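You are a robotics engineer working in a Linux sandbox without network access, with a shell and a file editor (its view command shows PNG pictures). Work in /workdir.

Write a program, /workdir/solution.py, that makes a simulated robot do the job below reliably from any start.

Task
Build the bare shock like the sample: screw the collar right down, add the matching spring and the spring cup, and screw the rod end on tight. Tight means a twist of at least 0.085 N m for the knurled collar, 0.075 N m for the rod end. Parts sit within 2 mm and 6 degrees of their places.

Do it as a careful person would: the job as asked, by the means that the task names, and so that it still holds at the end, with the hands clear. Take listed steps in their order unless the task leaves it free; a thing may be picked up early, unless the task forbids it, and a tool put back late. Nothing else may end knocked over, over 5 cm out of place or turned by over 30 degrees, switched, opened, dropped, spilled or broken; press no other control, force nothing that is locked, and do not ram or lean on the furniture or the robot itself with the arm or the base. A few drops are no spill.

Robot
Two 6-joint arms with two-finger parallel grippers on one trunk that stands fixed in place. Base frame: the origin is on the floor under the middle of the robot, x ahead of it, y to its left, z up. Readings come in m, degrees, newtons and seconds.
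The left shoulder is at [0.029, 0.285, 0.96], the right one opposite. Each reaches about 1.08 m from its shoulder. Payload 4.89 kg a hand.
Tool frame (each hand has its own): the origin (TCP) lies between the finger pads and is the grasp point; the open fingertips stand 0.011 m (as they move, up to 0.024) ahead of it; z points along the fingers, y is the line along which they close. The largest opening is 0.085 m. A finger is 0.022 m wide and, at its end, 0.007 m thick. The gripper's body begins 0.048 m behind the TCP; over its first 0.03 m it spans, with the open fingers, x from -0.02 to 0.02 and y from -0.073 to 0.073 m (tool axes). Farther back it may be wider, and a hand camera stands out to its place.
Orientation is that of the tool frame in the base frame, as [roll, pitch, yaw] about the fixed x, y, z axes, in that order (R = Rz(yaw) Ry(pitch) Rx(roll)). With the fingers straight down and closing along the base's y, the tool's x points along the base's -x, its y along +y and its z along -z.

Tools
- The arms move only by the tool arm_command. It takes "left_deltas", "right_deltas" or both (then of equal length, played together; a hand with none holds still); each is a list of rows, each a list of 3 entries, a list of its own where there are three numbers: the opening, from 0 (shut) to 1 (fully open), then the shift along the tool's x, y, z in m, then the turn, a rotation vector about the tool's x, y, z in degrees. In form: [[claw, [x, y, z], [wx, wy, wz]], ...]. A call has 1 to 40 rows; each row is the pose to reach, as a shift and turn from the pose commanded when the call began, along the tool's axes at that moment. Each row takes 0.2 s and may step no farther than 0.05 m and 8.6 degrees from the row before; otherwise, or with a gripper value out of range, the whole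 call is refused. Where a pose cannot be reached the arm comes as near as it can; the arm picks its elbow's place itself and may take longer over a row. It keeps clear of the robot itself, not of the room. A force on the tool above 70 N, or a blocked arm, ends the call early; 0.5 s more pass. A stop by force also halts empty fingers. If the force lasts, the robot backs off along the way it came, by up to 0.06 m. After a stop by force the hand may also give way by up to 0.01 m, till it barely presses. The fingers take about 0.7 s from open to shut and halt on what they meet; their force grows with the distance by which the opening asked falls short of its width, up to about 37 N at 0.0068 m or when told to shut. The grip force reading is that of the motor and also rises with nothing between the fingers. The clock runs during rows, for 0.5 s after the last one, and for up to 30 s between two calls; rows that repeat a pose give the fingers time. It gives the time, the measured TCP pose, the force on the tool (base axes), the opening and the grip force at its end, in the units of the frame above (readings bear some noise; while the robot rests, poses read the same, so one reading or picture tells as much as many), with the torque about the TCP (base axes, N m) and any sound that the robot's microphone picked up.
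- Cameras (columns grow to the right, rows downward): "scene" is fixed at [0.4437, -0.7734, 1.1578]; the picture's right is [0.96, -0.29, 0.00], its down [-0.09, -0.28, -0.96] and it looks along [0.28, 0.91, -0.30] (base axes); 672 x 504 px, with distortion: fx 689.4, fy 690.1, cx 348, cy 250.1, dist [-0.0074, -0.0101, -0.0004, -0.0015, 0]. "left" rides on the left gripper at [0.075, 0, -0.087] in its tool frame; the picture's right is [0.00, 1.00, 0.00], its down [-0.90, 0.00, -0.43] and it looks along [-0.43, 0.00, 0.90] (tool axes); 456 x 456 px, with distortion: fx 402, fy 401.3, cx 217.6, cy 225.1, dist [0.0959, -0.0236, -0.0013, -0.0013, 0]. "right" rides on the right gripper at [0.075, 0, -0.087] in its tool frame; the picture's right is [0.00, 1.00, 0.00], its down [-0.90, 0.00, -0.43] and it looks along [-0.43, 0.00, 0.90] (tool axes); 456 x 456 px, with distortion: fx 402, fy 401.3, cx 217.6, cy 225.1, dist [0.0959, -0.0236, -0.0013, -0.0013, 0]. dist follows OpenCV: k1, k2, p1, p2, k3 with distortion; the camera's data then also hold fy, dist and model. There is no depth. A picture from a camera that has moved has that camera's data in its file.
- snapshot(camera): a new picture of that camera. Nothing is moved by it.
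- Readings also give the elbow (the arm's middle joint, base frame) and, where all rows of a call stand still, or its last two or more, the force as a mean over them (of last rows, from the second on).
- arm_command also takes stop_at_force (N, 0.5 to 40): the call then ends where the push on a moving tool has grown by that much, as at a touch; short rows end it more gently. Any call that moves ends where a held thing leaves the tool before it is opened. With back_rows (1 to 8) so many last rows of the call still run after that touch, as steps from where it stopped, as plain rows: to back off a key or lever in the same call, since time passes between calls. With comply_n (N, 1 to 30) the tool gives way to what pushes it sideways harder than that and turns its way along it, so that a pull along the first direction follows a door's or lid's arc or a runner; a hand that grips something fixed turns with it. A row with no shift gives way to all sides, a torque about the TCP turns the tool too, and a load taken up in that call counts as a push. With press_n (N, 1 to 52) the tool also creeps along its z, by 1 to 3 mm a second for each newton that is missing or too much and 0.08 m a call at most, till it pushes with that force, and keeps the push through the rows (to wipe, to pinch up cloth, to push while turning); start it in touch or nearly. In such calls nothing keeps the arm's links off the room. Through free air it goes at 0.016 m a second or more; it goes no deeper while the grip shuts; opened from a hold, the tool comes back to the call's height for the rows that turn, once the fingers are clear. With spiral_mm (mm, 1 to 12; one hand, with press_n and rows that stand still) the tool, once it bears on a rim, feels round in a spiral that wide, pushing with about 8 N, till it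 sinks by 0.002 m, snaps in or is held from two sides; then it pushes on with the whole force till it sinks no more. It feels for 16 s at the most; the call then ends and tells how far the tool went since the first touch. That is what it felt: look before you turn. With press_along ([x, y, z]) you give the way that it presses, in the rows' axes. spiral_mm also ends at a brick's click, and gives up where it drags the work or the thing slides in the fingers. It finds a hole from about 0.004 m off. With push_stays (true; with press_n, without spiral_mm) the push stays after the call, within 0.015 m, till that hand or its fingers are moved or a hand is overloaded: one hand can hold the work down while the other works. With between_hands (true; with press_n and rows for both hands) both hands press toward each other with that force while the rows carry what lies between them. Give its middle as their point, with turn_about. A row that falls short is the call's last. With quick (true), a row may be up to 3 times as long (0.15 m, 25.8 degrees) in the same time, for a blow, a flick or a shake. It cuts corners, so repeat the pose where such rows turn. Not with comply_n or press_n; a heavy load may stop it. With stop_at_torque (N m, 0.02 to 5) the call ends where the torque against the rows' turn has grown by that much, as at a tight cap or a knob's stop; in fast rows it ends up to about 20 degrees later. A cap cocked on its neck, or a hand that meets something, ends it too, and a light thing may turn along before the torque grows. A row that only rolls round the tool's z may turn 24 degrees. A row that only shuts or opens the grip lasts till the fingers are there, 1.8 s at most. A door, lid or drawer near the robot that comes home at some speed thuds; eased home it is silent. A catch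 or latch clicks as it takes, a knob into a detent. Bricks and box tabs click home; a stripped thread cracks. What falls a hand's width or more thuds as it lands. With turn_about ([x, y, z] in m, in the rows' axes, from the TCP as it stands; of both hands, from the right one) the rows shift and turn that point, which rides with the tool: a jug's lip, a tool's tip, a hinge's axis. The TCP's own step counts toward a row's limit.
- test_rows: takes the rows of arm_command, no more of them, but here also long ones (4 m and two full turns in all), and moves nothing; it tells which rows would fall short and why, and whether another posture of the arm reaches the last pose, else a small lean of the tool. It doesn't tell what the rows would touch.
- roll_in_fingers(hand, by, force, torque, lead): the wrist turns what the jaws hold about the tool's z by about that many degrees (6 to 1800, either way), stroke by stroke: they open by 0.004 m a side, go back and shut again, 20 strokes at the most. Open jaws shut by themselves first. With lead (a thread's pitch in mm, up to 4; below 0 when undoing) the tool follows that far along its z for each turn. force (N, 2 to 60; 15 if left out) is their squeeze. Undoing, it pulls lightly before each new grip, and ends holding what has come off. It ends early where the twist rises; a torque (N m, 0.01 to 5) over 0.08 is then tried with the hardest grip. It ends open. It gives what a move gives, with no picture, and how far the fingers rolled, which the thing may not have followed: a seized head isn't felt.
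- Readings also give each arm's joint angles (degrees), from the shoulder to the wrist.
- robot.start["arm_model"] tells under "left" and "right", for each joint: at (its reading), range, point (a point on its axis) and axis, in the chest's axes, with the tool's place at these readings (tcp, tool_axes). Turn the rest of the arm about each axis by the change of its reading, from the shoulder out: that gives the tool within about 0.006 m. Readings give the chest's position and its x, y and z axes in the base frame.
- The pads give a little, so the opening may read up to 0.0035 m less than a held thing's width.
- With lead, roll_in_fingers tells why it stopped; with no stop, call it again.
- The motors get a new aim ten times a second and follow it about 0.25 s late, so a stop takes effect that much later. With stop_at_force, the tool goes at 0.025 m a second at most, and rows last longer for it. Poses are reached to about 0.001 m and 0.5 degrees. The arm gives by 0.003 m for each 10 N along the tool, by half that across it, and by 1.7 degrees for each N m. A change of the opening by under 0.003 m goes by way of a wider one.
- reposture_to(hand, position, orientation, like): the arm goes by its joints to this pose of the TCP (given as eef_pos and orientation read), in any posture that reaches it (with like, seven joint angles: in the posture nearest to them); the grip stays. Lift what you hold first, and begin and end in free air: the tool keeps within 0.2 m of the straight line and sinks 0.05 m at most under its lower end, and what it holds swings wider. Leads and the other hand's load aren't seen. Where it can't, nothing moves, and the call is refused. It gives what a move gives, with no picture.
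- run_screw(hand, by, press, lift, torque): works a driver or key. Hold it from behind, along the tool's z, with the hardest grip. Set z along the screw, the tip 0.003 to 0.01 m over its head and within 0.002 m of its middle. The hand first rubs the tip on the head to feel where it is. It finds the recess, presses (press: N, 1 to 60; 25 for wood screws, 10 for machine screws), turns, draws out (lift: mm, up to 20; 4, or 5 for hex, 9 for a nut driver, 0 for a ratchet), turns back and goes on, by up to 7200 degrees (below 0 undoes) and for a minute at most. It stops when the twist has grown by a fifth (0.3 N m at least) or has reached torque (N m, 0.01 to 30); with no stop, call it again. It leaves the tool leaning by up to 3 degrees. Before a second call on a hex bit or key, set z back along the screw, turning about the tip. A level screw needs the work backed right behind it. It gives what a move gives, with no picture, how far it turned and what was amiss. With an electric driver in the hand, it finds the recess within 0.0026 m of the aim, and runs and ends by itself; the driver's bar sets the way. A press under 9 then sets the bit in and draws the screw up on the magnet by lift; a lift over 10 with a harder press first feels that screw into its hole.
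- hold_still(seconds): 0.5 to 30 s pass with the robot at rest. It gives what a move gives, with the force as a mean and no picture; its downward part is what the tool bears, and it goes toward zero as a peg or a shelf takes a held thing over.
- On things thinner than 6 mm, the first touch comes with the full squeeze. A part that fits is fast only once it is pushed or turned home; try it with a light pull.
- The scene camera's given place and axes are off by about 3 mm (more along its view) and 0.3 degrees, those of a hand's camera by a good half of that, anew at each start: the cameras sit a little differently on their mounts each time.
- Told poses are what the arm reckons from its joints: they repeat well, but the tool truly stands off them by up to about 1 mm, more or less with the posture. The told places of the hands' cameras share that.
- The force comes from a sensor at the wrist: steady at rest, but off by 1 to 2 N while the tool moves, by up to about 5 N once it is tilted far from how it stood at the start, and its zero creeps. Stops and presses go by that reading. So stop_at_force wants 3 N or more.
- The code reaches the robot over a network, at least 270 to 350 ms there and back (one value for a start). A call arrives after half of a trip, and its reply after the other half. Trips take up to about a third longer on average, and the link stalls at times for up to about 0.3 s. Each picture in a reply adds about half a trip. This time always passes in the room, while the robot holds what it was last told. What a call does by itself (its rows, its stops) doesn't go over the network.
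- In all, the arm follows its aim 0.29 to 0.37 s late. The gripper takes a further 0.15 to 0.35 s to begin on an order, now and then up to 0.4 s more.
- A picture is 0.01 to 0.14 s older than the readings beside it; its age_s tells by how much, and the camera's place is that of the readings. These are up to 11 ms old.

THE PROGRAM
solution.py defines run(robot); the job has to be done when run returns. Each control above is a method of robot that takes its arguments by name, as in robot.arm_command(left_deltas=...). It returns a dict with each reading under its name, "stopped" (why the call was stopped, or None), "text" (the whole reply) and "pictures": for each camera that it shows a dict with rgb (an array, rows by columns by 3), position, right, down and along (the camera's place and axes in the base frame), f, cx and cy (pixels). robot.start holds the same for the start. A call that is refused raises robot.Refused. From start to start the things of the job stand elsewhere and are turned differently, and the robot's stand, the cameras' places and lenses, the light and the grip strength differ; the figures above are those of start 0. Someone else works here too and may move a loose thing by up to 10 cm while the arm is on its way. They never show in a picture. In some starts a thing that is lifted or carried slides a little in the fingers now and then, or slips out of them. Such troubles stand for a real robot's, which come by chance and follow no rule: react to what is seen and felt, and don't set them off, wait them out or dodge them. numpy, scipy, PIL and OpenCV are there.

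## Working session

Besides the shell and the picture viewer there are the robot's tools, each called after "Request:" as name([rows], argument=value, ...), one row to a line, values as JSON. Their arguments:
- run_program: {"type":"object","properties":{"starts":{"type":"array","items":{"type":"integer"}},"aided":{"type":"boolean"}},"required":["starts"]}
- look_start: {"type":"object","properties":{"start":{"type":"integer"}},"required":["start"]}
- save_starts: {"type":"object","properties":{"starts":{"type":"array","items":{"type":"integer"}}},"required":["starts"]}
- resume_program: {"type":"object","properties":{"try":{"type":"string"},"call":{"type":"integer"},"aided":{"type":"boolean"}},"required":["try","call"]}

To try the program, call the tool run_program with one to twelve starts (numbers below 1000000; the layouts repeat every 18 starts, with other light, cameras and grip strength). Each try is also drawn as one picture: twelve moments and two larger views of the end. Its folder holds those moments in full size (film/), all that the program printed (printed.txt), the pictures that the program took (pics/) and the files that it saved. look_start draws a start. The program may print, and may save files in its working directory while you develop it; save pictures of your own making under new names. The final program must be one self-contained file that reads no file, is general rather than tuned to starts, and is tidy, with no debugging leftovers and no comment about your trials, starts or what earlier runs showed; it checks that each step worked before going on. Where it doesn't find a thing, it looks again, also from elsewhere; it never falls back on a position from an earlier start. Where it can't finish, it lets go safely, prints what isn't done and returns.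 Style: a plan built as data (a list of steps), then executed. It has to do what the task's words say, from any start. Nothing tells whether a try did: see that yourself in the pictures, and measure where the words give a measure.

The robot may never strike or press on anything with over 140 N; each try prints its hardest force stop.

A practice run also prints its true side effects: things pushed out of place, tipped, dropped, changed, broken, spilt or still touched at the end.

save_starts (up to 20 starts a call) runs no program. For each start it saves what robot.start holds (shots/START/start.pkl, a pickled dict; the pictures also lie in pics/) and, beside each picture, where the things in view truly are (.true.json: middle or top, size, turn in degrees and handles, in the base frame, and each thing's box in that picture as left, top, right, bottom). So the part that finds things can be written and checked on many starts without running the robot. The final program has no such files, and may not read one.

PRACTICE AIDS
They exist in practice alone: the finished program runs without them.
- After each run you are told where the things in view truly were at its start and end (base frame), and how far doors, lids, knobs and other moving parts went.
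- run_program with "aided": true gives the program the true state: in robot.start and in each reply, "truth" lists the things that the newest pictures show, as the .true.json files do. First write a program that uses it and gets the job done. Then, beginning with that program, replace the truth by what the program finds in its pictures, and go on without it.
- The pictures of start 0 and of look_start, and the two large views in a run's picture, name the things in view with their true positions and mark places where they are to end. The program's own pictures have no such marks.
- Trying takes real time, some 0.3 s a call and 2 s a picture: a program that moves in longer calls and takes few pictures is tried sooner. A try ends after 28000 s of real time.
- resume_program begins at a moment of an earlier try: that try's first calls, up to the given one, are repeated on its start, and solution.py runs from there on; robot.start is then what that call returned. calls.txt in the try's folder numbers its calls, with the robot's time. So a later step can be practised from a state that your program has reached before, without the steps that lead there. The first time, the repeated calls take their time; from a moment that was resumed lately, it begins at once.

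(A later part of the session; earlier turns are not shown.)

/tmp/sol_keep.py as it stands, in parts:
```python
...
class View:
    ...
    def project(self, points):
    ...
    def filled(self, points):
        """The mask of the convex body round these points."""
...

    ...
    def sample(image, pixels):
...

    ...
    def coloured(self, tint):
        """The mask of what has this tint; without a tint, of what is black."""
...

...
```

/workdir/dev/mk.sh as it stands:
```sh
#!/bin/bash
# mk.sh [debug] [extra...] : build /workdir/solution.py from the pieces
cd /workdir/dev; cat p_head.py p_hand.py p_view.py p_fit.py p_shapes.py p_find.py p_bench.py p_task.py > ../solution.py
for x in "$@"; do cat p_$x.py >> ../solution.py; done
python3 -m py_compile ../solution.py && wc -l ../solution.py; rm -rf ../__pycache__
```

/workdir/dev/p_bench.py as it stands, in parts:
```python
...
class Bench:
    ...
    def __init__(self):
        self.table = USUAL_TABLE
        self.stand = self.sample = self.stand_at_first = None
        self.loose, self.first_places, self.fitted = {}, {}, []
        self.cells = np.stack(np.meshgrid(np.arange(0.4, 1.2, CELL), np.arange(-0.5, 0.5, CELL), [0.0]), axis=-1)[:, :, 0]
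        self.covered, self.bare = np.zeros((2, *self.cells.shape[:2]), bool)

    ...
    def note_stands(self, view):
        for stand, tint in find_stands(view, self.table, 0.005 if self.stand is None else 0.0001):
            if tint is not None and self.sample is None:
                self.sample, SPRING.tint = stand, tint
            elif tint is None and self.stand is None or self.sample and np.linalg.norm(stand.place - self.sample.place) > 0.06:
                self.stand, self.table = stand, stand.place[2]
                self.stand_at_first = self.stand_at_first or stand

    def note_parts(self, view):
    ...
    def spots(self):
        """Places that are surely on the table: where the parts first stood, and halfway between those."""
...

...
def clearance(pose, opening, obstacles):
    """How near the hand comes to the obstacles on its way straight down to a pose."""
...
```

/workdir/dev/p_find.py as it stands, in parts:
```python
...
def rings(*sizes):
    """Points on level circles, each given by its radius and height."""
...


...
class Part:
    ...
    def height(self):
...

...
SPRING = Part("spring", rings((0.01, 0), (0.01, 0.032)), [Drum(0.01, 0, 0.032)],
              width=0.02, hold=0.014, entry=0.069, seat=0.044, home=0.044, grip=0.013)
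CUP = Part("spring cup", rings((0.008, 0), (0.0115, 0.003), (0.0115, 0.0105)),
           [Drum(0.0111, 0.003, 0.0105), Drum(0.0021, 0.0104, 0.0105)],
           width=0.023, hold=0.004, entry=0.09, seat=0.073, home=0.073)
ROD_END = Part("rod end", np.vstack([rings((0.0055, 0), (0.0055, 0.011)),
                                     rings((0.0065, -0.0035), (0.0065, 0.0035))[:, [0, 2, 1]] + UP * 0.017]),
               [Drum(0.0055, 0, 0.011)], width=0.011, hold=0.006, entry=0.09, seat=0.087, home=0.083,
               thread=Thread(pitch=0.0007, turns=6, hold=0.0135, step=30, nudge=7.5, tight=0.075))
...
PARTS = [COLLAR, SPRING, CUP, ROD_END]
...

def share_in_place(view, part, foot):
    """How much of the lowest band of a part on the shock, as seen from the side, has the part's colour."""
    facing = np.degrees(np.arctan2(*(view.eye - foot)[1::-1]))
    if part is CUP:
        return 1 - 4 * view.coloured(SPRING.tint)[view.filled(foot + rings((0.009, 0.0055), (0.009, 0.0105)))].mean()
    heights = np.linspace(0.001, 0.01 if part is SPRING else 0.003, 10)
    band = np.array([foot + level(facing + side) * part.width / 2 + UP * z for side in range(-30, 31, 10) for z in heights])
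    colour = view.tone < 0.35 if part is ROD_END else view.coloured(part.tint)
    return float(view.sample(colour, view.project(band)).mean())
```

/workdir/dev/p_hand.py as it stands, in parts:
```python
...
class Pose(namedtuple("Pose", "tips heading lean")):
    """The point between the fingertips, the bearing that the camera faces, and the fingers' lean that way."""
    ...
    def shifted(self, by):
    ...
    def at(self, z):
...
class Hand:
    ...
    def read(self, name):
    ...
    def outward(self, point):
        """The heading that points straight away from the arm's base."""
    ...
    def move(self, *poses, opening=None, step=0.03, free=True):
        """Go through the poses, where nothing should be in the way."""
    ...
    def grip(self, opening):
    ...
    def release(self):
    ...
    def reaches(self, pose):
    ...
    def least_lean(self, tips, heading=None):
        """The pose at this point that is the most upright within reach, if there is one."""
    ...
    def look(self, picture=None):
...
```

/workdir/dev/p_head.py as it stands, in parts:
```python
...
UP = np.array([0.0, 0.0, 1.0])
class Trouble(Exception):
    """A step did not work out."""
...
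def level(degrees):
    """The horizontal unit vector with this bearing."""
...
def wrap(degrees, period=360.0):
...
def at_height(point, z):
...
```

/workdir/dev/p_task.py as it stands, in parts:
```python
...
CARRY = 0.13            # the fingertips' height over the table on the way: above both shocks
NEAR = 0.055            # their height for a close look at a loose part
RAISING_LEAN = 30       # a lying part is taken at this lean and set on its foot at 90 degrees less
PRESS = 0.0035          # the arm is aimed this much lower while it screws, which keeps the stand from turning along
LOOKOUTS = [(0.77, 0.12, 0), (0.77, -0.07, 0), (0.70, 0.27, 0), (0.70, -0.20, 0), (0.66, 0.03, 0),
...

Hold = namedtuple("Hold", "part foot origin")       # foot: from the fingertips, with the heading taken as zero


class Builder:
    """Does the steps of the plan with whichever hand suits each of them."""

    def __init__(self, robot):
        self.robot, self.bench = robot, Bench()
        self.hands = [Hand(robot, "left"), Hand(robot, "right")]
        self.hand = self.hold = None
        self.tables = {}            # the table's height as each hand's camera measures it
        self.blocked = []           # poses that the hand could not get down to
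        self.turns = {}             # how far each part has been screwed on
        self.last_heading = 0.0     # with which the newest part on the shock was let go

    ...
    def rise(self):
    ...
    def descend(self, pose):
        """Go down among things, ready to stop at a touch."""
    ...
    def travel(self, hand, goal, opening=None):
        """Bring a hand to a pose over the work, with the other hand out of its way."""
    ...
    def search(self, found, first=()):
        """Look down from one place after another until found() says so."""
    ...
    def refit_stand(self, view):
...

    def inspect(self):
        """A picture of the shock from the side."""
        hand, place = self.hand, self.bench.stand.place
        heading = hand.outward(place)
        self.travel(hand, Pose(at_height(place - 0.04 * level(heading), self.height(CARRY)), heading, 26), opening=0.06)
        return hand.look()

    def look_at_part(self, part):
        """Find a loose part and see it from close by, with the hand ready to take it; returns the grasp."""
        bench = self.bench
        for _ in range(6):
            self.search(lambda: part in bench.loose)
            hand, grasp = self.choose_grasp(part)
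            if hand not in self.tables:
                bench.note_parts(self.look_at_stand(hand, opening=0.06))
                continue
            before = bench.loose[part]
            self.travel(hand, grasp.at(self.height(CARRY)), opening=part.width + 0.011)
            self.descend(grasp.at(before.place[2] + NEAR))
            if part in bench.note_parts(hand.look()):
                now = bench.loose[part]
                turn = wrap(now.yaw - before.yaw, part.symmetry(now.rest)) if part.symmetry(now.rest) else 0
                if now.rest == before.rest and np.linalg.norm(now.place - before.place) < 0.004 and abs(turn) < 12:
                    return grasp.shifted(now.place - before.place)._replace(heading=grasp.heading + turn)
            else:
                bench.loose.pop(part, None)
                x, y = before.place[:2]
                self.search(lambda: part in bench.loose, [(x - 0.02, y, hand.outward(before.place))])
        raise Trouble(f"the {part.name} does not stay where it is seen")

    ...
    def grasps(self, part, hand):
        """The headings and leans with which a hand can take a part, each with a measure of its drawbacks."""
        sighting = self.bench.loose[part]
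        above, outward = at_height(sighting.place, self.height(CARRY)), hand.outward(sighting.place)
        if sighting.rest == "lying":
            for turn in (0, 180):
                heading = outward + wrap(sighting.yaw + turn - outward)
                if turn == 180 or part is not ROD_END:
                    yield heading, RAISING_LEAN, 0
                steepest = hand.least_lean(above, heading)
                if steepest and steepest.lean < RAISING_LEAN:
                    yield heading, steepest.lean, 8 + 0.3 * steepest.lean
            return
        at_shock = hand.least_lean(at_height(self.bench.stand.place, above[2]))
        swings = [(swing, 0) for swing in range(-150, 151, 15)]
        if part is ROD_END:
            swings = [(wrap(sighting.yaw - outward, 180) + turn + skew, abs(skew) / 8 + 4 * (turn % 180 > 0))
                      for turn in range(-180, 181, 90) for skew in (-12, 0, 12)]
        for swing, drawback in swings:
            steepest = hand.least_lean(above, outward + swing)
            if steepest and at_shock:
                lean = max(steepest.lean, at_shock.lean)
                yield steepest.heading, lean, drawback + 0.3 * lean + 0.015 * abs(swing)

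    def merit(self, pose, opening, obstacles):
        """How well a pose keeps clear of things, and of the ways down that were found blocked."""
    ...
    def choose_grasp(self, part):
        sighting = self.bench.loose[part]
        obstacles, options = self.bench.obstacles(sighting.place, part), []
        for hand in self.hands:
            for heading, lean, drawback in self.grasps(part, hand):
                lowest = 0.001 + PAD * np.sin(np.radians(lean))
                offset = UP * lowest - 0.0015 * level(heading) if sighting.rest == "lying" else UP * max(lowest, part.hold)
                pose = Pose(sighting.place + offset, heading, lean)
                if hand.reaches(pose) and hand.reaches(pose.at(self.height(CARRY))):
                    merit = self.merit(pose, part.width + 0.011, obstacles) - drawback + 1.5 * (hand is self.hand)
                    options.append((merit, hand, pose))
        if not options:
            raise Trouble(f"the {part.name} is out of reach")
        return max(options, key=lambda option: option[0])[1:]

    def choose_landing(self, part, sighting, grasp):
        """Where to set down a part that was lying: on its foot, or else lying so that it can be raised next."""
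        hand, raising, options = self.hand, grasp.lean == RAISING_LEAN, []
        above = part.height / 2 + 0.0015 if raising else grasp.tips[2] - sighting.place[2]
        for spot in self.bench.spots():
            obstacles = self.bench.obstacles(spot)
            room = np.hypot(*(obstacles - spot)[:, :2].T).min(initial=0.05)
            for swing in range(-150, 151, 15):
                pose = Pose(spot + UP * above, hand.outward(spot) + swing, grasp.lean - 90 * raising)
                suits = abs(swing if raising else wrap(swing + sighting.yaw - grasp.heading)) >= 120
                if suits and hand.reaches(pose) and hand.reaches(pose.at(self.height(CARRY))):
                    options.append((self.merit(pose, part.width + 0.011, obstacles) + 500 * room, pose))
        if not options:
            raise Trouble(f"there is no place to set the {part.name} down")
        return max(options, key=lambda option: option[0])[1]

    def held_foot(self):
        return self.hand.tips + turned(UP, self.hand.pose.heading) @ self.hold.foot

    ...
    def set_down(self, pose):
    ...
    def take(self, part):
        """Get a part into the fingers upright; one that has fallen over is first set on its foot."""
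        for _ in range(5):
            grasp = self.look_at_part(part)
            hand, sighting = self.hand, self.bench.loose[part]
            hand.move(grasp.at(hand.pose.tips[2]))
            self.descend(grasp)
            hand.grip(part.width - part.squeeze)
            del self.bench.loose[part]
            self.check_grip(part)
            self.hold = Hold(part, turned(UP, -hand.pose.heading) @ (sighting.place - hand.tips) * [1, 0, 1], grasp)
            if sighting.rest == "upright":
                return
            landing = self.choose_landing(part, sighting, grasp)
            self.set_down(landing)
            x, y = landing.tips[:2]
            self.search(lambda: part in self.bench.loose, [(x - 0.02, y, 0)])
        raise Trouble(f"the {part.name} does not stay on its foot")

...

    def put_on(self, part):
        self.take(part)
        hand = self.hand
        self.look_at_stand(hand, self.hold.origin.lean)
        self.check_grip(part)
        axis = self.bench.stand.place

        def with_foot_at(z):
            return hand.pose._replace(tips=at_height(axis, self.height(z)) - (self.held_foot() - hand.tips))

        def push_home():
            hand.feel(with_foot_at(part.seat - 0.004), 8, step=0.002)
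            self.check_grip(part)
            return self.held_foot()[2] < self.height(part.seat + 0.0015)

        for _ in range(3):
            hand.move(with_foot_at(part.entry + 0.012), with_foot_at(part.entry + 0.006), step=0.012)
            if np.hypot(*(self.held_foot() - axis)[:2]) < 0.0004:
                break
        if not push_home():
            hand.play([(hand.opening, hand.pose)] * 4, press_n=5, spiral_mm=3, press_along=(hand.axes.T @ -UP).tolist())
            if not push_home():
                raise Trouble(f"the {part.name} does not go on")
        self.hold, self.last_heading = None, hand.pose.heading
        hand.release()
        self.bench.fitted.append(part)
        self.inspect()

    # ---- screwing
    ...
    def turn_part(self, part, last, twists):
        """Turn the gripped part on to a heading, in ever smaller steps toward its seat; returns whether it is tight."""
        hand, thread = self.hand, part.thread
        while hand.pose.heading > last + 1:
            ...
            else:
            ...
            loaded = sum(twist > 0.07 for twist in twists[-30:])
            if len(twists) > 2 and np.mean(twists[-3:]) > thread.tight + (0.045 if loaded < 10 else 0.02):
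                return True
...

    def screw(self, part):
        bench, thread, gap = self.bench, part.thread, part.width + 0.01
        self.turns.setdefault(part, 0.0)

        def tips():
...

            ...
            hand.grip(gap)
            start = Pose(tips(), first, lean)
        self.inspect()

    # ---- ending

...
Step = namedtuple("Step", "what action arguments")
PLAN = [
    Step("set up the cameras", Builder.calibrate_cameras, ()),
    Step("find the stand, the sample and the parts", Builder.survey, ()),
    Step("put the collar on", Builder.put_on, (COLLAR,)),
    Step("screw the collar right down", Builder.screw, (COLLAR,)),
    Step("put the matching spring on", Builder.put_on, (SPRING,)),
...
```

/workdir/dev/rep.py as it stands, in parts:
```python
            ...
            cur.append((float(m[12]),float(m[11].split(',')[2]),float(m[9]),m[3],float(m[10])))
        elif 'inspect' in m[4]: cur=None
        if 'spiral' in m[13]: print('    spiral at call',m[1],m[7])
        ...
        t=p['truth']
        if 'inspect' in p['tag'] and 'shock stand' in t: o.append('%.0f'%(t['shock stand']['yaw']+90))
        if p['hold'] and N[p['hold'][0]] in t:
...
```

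```bash
cd /workdir/dev && python3 - <<'E'
def sub(f,a,b,n=1):
    s=open(f).read(); assert s.count(a)==n,(f,a,s.count(a)); open(f,'w').write(s.replace(a,b))
s=open('p_find.py').read()
s=s[:s.index("def share_in_place")]+'''def sits_at(view, part, foot):
    """Whether a side view shows a part's colour down to this foot; of the cup, whether it hides the spring's top."""
    if part is CUP:
        return view.coloured(SPRING.tint)[view.filled(foot + rings((0.009, 0.0055), (0.009, 0.0105)))].mean() < 0.025
    facing = np.degrees(np.arctan2(*(view.eye - foot)[1::-1]))
    heights, needed = (np.linspace(0.001, 0.01, 10), 0.5) if part is SPRING else (np.linspace(0.001, 0.003, 5), 0.8)
    band = np.array([foot + level(facing + side) * part.width / 2 + UP * z for side in range(-30, 31, 10) for z in heights])
    colour = view.tone < 0.35 if part is ROD_END else view.coloured(part.tint)
    return view.sample(colour, view.project(band)).mean() > needed
'''
open('p_find.py','w').write(s)
sub('p_bench.py','self.stand = self.sample = self.stand_at_first = None','self.stand = self.sample = None')
sub('p_bench.py','                self.stand_at_first = self.stand_at_first or stand\n','')
T='p_task.py'
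sub(T,'RAISING_LEAN = 30       # a lying part is taken at this lean and set on its foot at 90 degrees less\n','')
sub(T,'''Hold = namedtuple(''','''# A part that has fallen over is taken at one lean, with the fingertips so far ahead of its middle, and let go at another.
Righting = namedtuple("Righting", "take_lean ahead leave_lean")
RIGHTING = {"lying": Righting(30, -0.0015, -60), "upturned": Righting(48, 0.0075, -68)}

Hold = namedtuple(''')
sub(T,'''        self.turns = {} ''','''        self.brought = set()        # the parts that have been carried toward the shock
        self.turns = {} ''')
a=open(T).read(); i=a.index('    def inspect(self):'); j=a.index('    def look_at_part(')
open(T,'w').write(a[:i]+'''    def shock_shows(self, feet):
        """Whether the shock, seen from one side or another, bears these parts with their feet at these heights."""
        hand = self.hand or self.hands[0]
        for swing in (0, 35, -35):
            place = self.bench.stand.place
            heading = hand.outward(place) + swing
            pose = Pose(at_height(place - 0.04 * level(heading), self.height(CARRY)), heading, 26)
            if hand.reaches(pose):
                self.travel(hand, pose, opening=0.06)
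                view = hand.look()
                self.refit_stand(view)
                if all(sits_at(view, part, at_height(self.bench.stand.place, self.height(z))) for part, z in feet.items()):
                    return True
        return False

'''+a[j:])
sub(T,'''        if sighting.rest == "lying":
            for turn in (0, 180):
                heading = outward + wrap(sighting.yaw + turn - outward)
                if turn == 180 or part is not ROD_END:
                    yield heading, RAISING_LEAN, 0
                steepest = hand.least_lean(above, heading)
                if steepest and steepest.lean < RAISING_LEAN:
                    yield heading, steepest.lean, 8 + 0.3 * steepest.lean
            return
''','''        if sighting.rest != "upright":
            lying, lean = sighting.rest == "lying", RIGHTING[sighting.rest].take_lean
            for turn in (0, 180) if lying else range(0, 360, 15):
                heading = outward + wrap(sighting.yaw + turn - outward)
                if turn == 180 or part is not ROD_END:
                    yield heading, lean, 0.02 * abs(heading - outward)
                steepest = hand.least_lean(above, heading)
                if steepest and steepest.lean < lean:
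                    yield heading, steepest.lean, 8 + 0.3 * steepest.lean
            return
''')
sub(T,'''                offset = UP * lowest - 0.0015 * level(heading) if sighting.rest == "lying" else UP * max(lowest, part.hold)
                pose = Pose(sighting.place + offset, heading, lean)
''','''                pose = Pose(sighting.place + UP * max(lowest, part.hold * (sighting.rest == "upright")), heading, lean)
                if rights(sighting, lean):
                    pose = pose.shifted(RIGHTING[sighting.rest].ahead * level(heading))
''')
sub(T,'''

class Builder:''','''

def rights(sighting, lean):
    """Whether a grasp at this lean is one that rights a fallen part."""
    return sighting.rest in RIGHTING and lean == RIGHTING[sighting.rest].take_lean


class Builder:''')
a=open(T).read(); i=a.index('    def choose_landing('); j=a.index('    def held_foot(')
open(T,'w').write(a[:i]+'''    def choose_landing(self, part, sighting, grasp):
        """Where to set down a fallen part: on its foot, or else as it lay, but so that it can be righted next."""
        hand, options = self.hand, []
        lean, above, turn = grasp.lean, grasp.tips[2] - sighting.place[2], sighting.yaw - grasp.heading
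        if rights(sighting, lean):
            lean, above, turn = RIGHTING[sighting.rest].leave_lean, 0.02 if part is CUP else part.height / 2 + 0.0015, 0
        for spot in self.bench.spots():
            obstacles = self.bench.obstacles(spot)
            room = np.hypot(*(obstacles - spot)[:, :2].T).min(initial=0.05)
            for swing in range(-150, 151, 15):
                pose = Pose(spot + UP * above, hand.outward(spot) + swing, lean)
                if abs(wrap(swing + turn)) >= 120 and hand.reaches(pose) and hand.reaches(pose.at(self.height(CARRY))):
                    options.append((self.merit(pose, part.width + 0.011, obstacles) + 500 * room, pose))
        if not options:
            raise Trouble(f"there is no place to set the {part.name} down")
        return max(options, key=lambda option: option[0])[1]

'''+a[j:])
sub(T,'hand.grip(part.width - part.squeeze)','hand.grip(part.grip)',2)
sub(T,'''    def put_on(self, part):
        self.take(part)
        hand = self.hand
''','''    def bears(self, part, foot):
        """Look whether the shock bears a part at this height, over the parts before it, and note the answer."""
        below = PARTS[:PARTS.index(part)]
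        self.bench.fitted = below + [part]
        if not self.shock_shows({**{other: other.home for other in below}, part: foot}):
            self.bench.fitted = below
        return part in self.bench.fitted

    def put_on(self, part):
        if part in self.brought and self.bears(part, part.seat):
            return
        self.take(part)
        self.brought.add(part)
        self.turns.pop(part, None)
        hand = self.hand
''')
sub(T,'''        self.bench.fitted.append(part)
        self.inspect()
''','''        if not self.bears(part, part.seat):
            raise Trouble(f"the {part.name} is not seen on the shock")
''')
sub(T,'''        self.turns.setdefault(part, 0.0)
''','''        if part in self.turns:
            self.put_on(part)
        self.turns.setdefault(part, 0.0)
''')
sub(T,'''            start = Pose(tips(), first, lean)
        self.inspect()
''','''            start = Pose(tips(), first, lean)
        if not self.bears(part, part.home):
            raise Trouble(f"the {part.name} is not seen right down")
''')
sub(T,'(0.045 if loaded < 10 else 0.02)','(0.055 if loaded < 10 else 0.03)')
sub('rep.py',"'inspect' in m[4]","'shock_shows' in m[4] or 'inspect' in m[4]")
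sub('rep.py',"'inspect' in p['tag']","re.search('inspect|shock_shows',p['tag'])")
E
cat > p_drop.py <<'E'


# ================= practice only: knock parts over on purpose and have them righted
def topple(self, part, how):
    rng = np.random.default_rng(int(self.robot.start["right_eef_pos"][0] * 1e4) + len(self.blocked) + int(self.hand.reading["time"]))
    self.take(part); hand = self.hand
    spot = self.bench.spots()[rng.integers(10)]
    if how == "flip":
        self.set_down(self.hold.origin)
        grasp = self.look_at_part(part); s = self.bench.loose[part]._replace(rest="upturned"); self.bench.loose[part] = s
        hand, grasp = self.choose_grasp(part); self.travel(hand, grasp.at(self.height(CARRY)), opening=part.width + .011)
        self.descend(grasp); hand.grip(0); del self.bench.loose[part]
        self.set_down(self.choose_landing(part, s, grasp))
    else:
        for _ in range(50):
            pose = Pose(spot + UP * (0.035 if how == "tip" else 0.12), hand.outward(spot) + rng.uniform(-150, 150), -50 if how == "tip" else rng.uniform(-25, 25))
            if hand.reaches(pose) and hand.reaches(pose.at(self.height(CARRY))) and clearance(pose, .04, self.bench.obstacles(spot)) > .01: break
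        self.travel(hand, pose.at(self.height(CARRY))); hand.move(pose); self.hold = None; hand.release(); self.rise()
    print("toppled", part.name, how)
    self.search(lambda: part in self.bench.loose, [(spot[0] - .02, spot[1], 0)])
    print("seen", part.name, self.bench.loose[part].rest)

def fetch(self, part):
    self.take(part); self.set_down(self.hold.origin); print("fetched", part.name)

PLAN[2:] = [Step("%s %s" % (n, p.name), f, a) for p, how in DROPS for n, f, a in (("topple", topple, (p, how)), ("fetch", fetch, (p,)))]
E
echo 'DROPS = [(ROD_END, "tip"), (SPRING, "tip"), (ROD_END, "drop"), (CUP, "flip")]' > p_d1.py
./mk.sh debug d1 drop
```

```text
1285 ../solution.py
```

Request:
run_program(starts=[45,50,57], aided=true)

```text
start 45: the program ran to its end; ended at 434 s after 183 calls; force stops 0; side effects: sk end on the floor; picture: runs/014_start45/film.png
truly, at the start (base frame, m): blue coil spring middle [0.737, 0.139, 0.756], turned -100.0 degrees; spring cup middle [0.765, 0.011, 0.745], turned -35.0 degrees; knurled collar middle [0.92, -0.078, 0.744], turned -56.0 degrees; rod end middle [0.872, -0.098, 0.752], turned 16.0 degrees; yellow coil spring middle [0.787, 0.108, 0.756], turned -20.0 degrees; sample shock middle [0.876, 0.155, 0.794], turned -90.0 degrees; left tow shackle middle [0.822, -0.31, 0.827], turned to 0.0 degrees (shut 0.0, open 100.0); left front truck wheel middle [0.754, -0.406, 0.793], turned to 0.0 degrees (shut 0.0, open 360.0); tie rod middle [0.838, -0.374, 0.806], slid to 0.0 (shut -0.008, open 0.008); right tow shackle middle [0.878, -0.31, 0.827], turned to 0.0 degrees (shut 0.0, open 100.0); sandpaper sheet middle [0.833, -0.246, 0.741], its own corners [[0.856, -0.194, 0.74], [0.777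, -0.237, 0.74], [0.81, -0.298, 0.74], [0.889, -0.256, 0.74]], 100% lying open; shock stand middle [0.876, 0.02, 0.785], turned -90.0 degrees; temperature dial middle [0.912, -0.252, 0.816], turned to 0.0 degrees (shut 0.0, open 240.0)
truly, at the end (base frame, m): blue coil spring middle [0.737, 0.139, 0.756], turned -100.0 degrees; spring cup middle [0.765, 0.011, 0.745], turned -35.0 degrees; knurled collar middle [0.92, -0.078, 0.744], turned -56.0 degrees; left front truck wheel middle [0.754, -0.406, 0.793], turned to 0.0 degrees (shut 0.0, open 360.0); yellow coil spring middle [0.787, 0.108, 0.756], turned -20.0 degrees; left steering knuckle middle [0.78, -0.403, 0.795], turned to 0.0 degrees (shut -14.0, open 14.0); left tow shackle middle [0.822, -0.31, 0.827], turned to 0.0 degrees (shut 0.0, open 100.0); sample shock middle [0.876, 0.155, 0.794], turned -90.0 degrees
truly, parts that move: left tow shackle turns from 0 (shut) to 100 (open) degrees: 0 at the start, 0 to 0 on the way, 0 at the end; left front truck wheel turns from 0 (shut) to 360 (open) degrees: 0 at the start, 0 to 0 on the way, 0 at the end; tie rod slides from -8 (shut) to 8 (open) mm: 0 at the start, 0 to 0 on the way, 0 at the end; right tow shackle turns from 0 (shut) to 100 (open) degrees: 0 at the start, 0 to 0 on the way, 0 at the end; temperature dial turns from 0 (shut) to 240 (open) degrees: 0 at the start, 0 to 0 on the way, 0 at the end; soldering station switch turns from -12 (shut) to 12 (open) degrees: -12 at the start, -12 to -12 on the way, -12 at the end; right steering knuckle turns from -14 (shut) to 14 (open) degrees: 0 at the start, 0 to 0 on the way, 0 at the end; transmitter power switch turns from -12 (shut) to 12 (open) degrees: -12 at the start, -12 to -12 on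 the way, -12 at the end
[28] toppled rod end tip
[62] topple rod end: not everything that is needed can be seen
[92] topple rod end: not everything that is needed can be seen
[122] topple rod end: not everything that is needed can be seen
[152] topple rod end: not everything that is needed can be seen
[182] topple rod end: not everything that is needed can be seen
[183] Not done: topple rod end; fetch rod end; topple spring; fetch spring; topple rod end; fetch rod end; topple spring cup; fetch spring cup

start 50: the program ran to its end; ended at 442 s after 183 calls; force stops 0; side effects: none; picture: runs/014_start50/film.png
truly, at the start (base frame, m): blue coil spring middle [0.712, -0.107, 0.756], turned -118.0 degrees; spring cup middle [0.727, -0.055, 0.745], turned -125.0 degrees; knurled collar middle [0.849, -0.138, 0.744], turned -118.0 degrees; rod end middle [0.771, -0.094, 0.752], turned 112.0 degrees; left tow shackle middle [0.772, -0.36, 0.827], turned to 0.0 degrees (shut 0.0, open 100.0); left front truck wheel middle [0.704, -0.456, 0.793], turned to 0.0 degrees (shut 0.0, open 360.0); left steering knuckle middle [0.73, -0.453, 0.795], turned to 0.0 degrees (shut -14.0, open 14.0); right tow shackle middle [0.828, -0.36, 0.827], turned to 0.0 degrees (shut 0.0, open 100.0); tie rod middle [0.788, -0.424, 0.806], slid to 0.0 (shut -0.008, open 0.008); temperature dial middle [0.862, -0.302, 0.816], turned to 0.0 degrees (shut 0.0, open 240.0); sandpaper sheet middle [0.783, -0.296, 0.741], its own corners [[0.806, -0.244, 0.74], [0.727, -0.287, 0.74], [0.76, -0.348, 0.74], [0.839, -0.306, 0.74]], 100% lying open; yellow coil spring middle [0.737, 0.058, 0.756], turned -20.0 degrees; soldering station switch middle [0.844, -0.254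, 0.762], turned to -12.0 degrees (shut -12.0, open 12.0); model truck middle [0.8, -0.61, 0.834], turned -90.0 degrees; sample shock middle [0.826, 0.105, 0.794], turned -90.0 degrees; soldering station middle [0.967, -0.3, 0.794], turned -90.0 degrees
truly, at the end (base frame, m): blue coil spring middle [0.712, -0.107, 0.756], turned -118.0 degrees; spring cup middle [0.728, -0.055, 0.745], turned -125.0 degrees; knurled collar middle [0.849, -0.138, 0.744], turned -118.0 degrees; rod end middle [0.737, -0.056, 0.756], turned -147.0 degrees; left tow shackle middle [0.772, -0.36, 0.827], turned to 0.0 degrees (shut 0.0, open 100.0); left front truck wheel middle [0.704, -0.456, 0.793], turned to 0.0 degrees (shut 0.0, open 360.0); left steering knuckle middle [0.73, -0.453, 0.795], turned to 0.0 degrees (shut -14.0, open 14.0); right tow shackle middle [0.828, -0.36, 0.827], turned to 0.0 degrees (shut 0.0, open 100.0); tie rod middle [0.788, -0.424, 0.806], slid to 0.0 (shut -0.008, open 0.008); sandpaper sheet middle [0.783, -0.296, 0.741], its own corners [[0.806, -0.244, 0.74], [0.727, -0.287, 0.74], [0.76, -0.348, 0.74], [0.839, -0.306, 0.74]], 100% lying open; temperature dial middle [0.862, -0.302, 0.816], turned to 0.0 degrees (shut 0.0, open 240.0); soldering station switch middle [0.844, -0.254, 0.762], turned to -12.0 degrees (shut -12.0, open 12.0); yellow coil spring middle [0.737, 0.058, 0.756], turned -20.0 degrees; sample shock middle [0.826, 0.105, 0.794], turned -90.0 degrees; model truck middle [0.8, -0.61, 0.834], turned -90.0 degrees; soldering station middle [0.967, -0.3, 0.794], turned -90.0 degrees
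truly, parts that move: left tow shackle turns from 0 (shut) to 100 (open) degrees: 0 at the start, 0 to 0 on the way, 0 at the end; left front truck wheel turns from 0 (shut) to 360 (open) degrees: 0 at the start, 0 to 0 on the way, 0 at the end; left steering knuckle turns from -14 (shut) to 14 (open) degrees: 0 at the start, 0 to 0 on the way, 0 at the end; right tow shackle turns from 0 (shut) to 100 (open) degrees: 0 at the start, 0 to 0 on the way, 0 at the end; tie rod slides from -8 (shut) to 8 (open) mm: 0 at the start, 0 to 0 on the way, 0 at the end; temperature dial turns from 0 (shut) to 240 (open) degrees: 0 at the start, 0 to 0 on the way, 0 at the end; soldering station switch turns from -12 (shut) to 12 (open) degrees: -12 at the start, -12 to -12 on the way, -12 at the end; throttle lever slides from -22 (shut) to 22 (open) mm: -0 at the start, -0 to -0 on the way, -0 at the end
[28] toppled rod end tip
[62] topple rod end: not everything that is needed can be seen
[92] topple rod end: not everything that is needed can be seen
[122] topple rod end: not everything that is needed can be seen
[152] topple rod end: not everything that is needed can be seen
[182] topple rod end: not everything that is needed can be seen
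[183] Not done: topple rod end; fetch rod end; topple spring; fetch spring; topple rod end; fetch rod end; topple spring cup; fetch spring cup

start 57: the program ran to its end; ended at 2308 s after 941 calls; force stops 0; side effects: none; picture: runs/014_start57/film.png
truly, at the start (base frame, m): blue coil spring middle [0.727, 0.11, 0.756], turned -9.0 degrees; spring cup middle [0.695, -0.084, 0.745], turned 21.0 degrees; knurled collar middle [0.798, -0.146, 0.744], turned -117.0 degrees; rod end middle [0.702, -0.048, 0.752], turned 5.0 degrees; yellow coil spring middle [0.737, 0.058, 0.756], turned -20.0 degrees; left tow shackle middle [0.772, -0.36, 0.827], turned to 0.0 degrees (shut 0.0, open 100.0); sample shock middle [0.826, 0.105, 0.794], turned -90.0 degrees; left front truck wheel middle [0.704, -0.456, 0.793], turned to 0.0 degrees (shut 0.0, open 360.0); left steering knuckle middle [0.73, -0.453, 0.795], turned to 0.0 degrees (shut -14.0, open 14.0); right tow shackle middle [0.828, -0.36, 0.827], turned to 0.0 degrees (shut 0.0, open 100.0); tie rod middle [0.788, -0.424, 0.806], slid to 0.0 (shut -0.008, open 0.008); sandpaper sheet middle [0.783, -0.296, 0.741], its own corners [[0.806, -0.244, 0.74], [0.727, -0.287, 0.74], [0.76, -0.348, 0.74], [0.839, -0.306, 0.74]], 100% lying open; temperature dial middle [0.862, -0.302, 0.816], turned to 0.0 degrees (shut 0.0, open 240.0); shock stand middle [0.826, -0.03, 0.785], turned -90.0 degrees; soldering station switch middle [0.844, -0.254, 0.762], turned to -12.0 degrees (shut -12.0, open 12.0); throttle lever middle [0.99, 0.079, 0.796], slid to -0.0 (shut -0.022, open 0.022)
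truly, at the end (base frame, m): blue coil spring middle [0.756, -0.035, 0.75], turned 169.0 degrees; spring cup middle [0.695, -0.084, 0.745], turned 21.0 degrees; knurled collar middle [0.798, -0.146, 0.744], turned -117.0 degrees; rod end middle [0.759, -0.058, 0.752], turned 170.0 degrees; left tow shackle middle [0.772, -0.36, 0.827], turned to 0.0 degrees (shut 0.0, open 100.0); left front truck wheel middle [0.704, -0.456, 0.793], turned to 0.0 degrees (shut 0.0, open 360.0); left steering knuckle middle [0.73, -0.453, 0.795], turned to 0.0 degrees (shut -14.0, open 14.0); right tow shackle middle [0.828, -0.36, 0.827], turned to 0.0 degrees (shut 0.0, open 100.0); tie rod middle [0.788, -0.424, 0.806], slid to 0.0 (shut -0.008, open 0.008); sandpaper sheet middle [0.783, -0.296, 0.741], its own corners [[0.806, -0.244, 0.74], [0.727, -0.287, 0.74], [0.76, -0.348, 0.74], [0.839, -0.306, 0.74]], 100% lying open; temperature dial middle [0.862, -0.302, 0.816], turned to 0.0 degrees (shut 0.0, open 240.0); soldering station switch middle [0.844, -0.254, 0.762], turned to -12.0 degrees (shut -12.0, open 12.0); yellow coil spring middle [0.737, 0.058, 0.756], turned -20.0 degrees; sample shock middle [0.826, 0.105, 0.794], turned -90.0 degrees; model truck middle [0.8, -0.61, 0.834], turned -90.0 degrees; soldering station middle [0.967, -0.3, 0.794], turned -90.0 degrees
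truly, parts that move: left tow shackle turns from 0 (shut) to 100 (open) degrees: 0 at the start, 0 to 0 on the way, 0 at the end; left front truck wheel turns from 0 (shut) to 360 (open) degrees: 0 at the start, 0 to 0 on the way, 0 at the end; left steering knuckle turns from -14 (shut) to 14 (open) degrees: 0 at the start, 0 to 0 on the way, 0 at the end; right tow shackle turns from 0 (shut) to 100 (open) degrees: 0 at the start, 0 to 0 on the way, 0 at the end; tie rod slides from -8 (shut) to 8 (open) mm: 0 at the start, 0 to 0 on the way, 0 at the end; temperature dial turns from 0 (shut) to 240 (open) degrees: 0 at the start, 0 to 0 on the way, 0 at the end; soldering station switch turns from -12 (shut) to 12 (open) degrees: -12 at the start, -12 to -12 on the way, -12 at the end; throttle lever slides from -22 (shut) to 22 (open) mm: -0 at the start, -0 to -0 on the way, -0 at the end
[28] toppled rod end tip
[30] seen rod end lying
[43] fetch rod end: the hand met something on its way down
[69] fetched rod end
[84] toppled spring tip
[116] seen spring lying
[288] fetch spring: the spring does not stay where it is seen
[464] fetch spring: the spring does not stay where it is seen
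[612] fetch spring: the spring does not stay where it is seen
[776] fetch spring: the spring does not stay where it is seen
[940] fetch spring: the spring does not stay where it is seen
[941] Not done: fetch spring; topple rod end; fetch rod end; topple spring cup; fetch spring cup
```

```bash
cd /workdir; ls; ls dev runs; cat dev/mk.sh; wc -l dev/p_*.py
```

```text
dev
pics
runs
shots
solution.py
start0
dev:
cam.py
d1.py
dimf.py
dims.py
dump.py
e1.py
e2.py
e3.py
e4.py
e5.py
e6.py
e7.py
e8.py
e9.py
kin.py
lib0.py
mk.sh
mont.py
mounts.pkl
old_task.py.txt
p_bench.py
p_d1.py
p_debug.py
p_drop.py
p_find.py
p_fit.py
p_hand.py
p_head.py
p_shapes.py
p_task.py
p_view.py
rep.py
vt.py

runs:
002_start17
003_start0
004_start0
005_start6
006_start0
007_start0
008_start0
009_start20
009_start21
009_start23
009_start24
009_start27
009_start29
009_start31
009_start33
010_start40
010_start42
010_start43
011_start42
012_start44
012_start48
012_start54
013_start54
014_start45
014_start50
014_start57
#!/bin/bash
# mk.sh [debug] [extra...] : build /workdir/solution.py from the pieces
cd /workdir/dev; cat p_head.py p_hand.py p_view.py p_fit.py p_shapes.py p_find.py p_bench.py p_task.py > ../solution.py
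for x in "$@"; do cat p_$x.py >> ../solution.py; done
python3 -m py_compile ../solution.py && wc -l ../solution.py; rm -rf ../__pycache__
  114 dev/p_bench.py
    1 dev/p_d1.py
   51 dev/p_debug.py
   26 dev/p_drop.py
  147 dev/p_find.py
  176 dev/p_fit.py
  178 dev/p_hand.py
   41 dev/p_head.py
   29 dev/p_shapes.py
  438 dev/p_task.py
   84 dev/p_view.py
 1285 total
```

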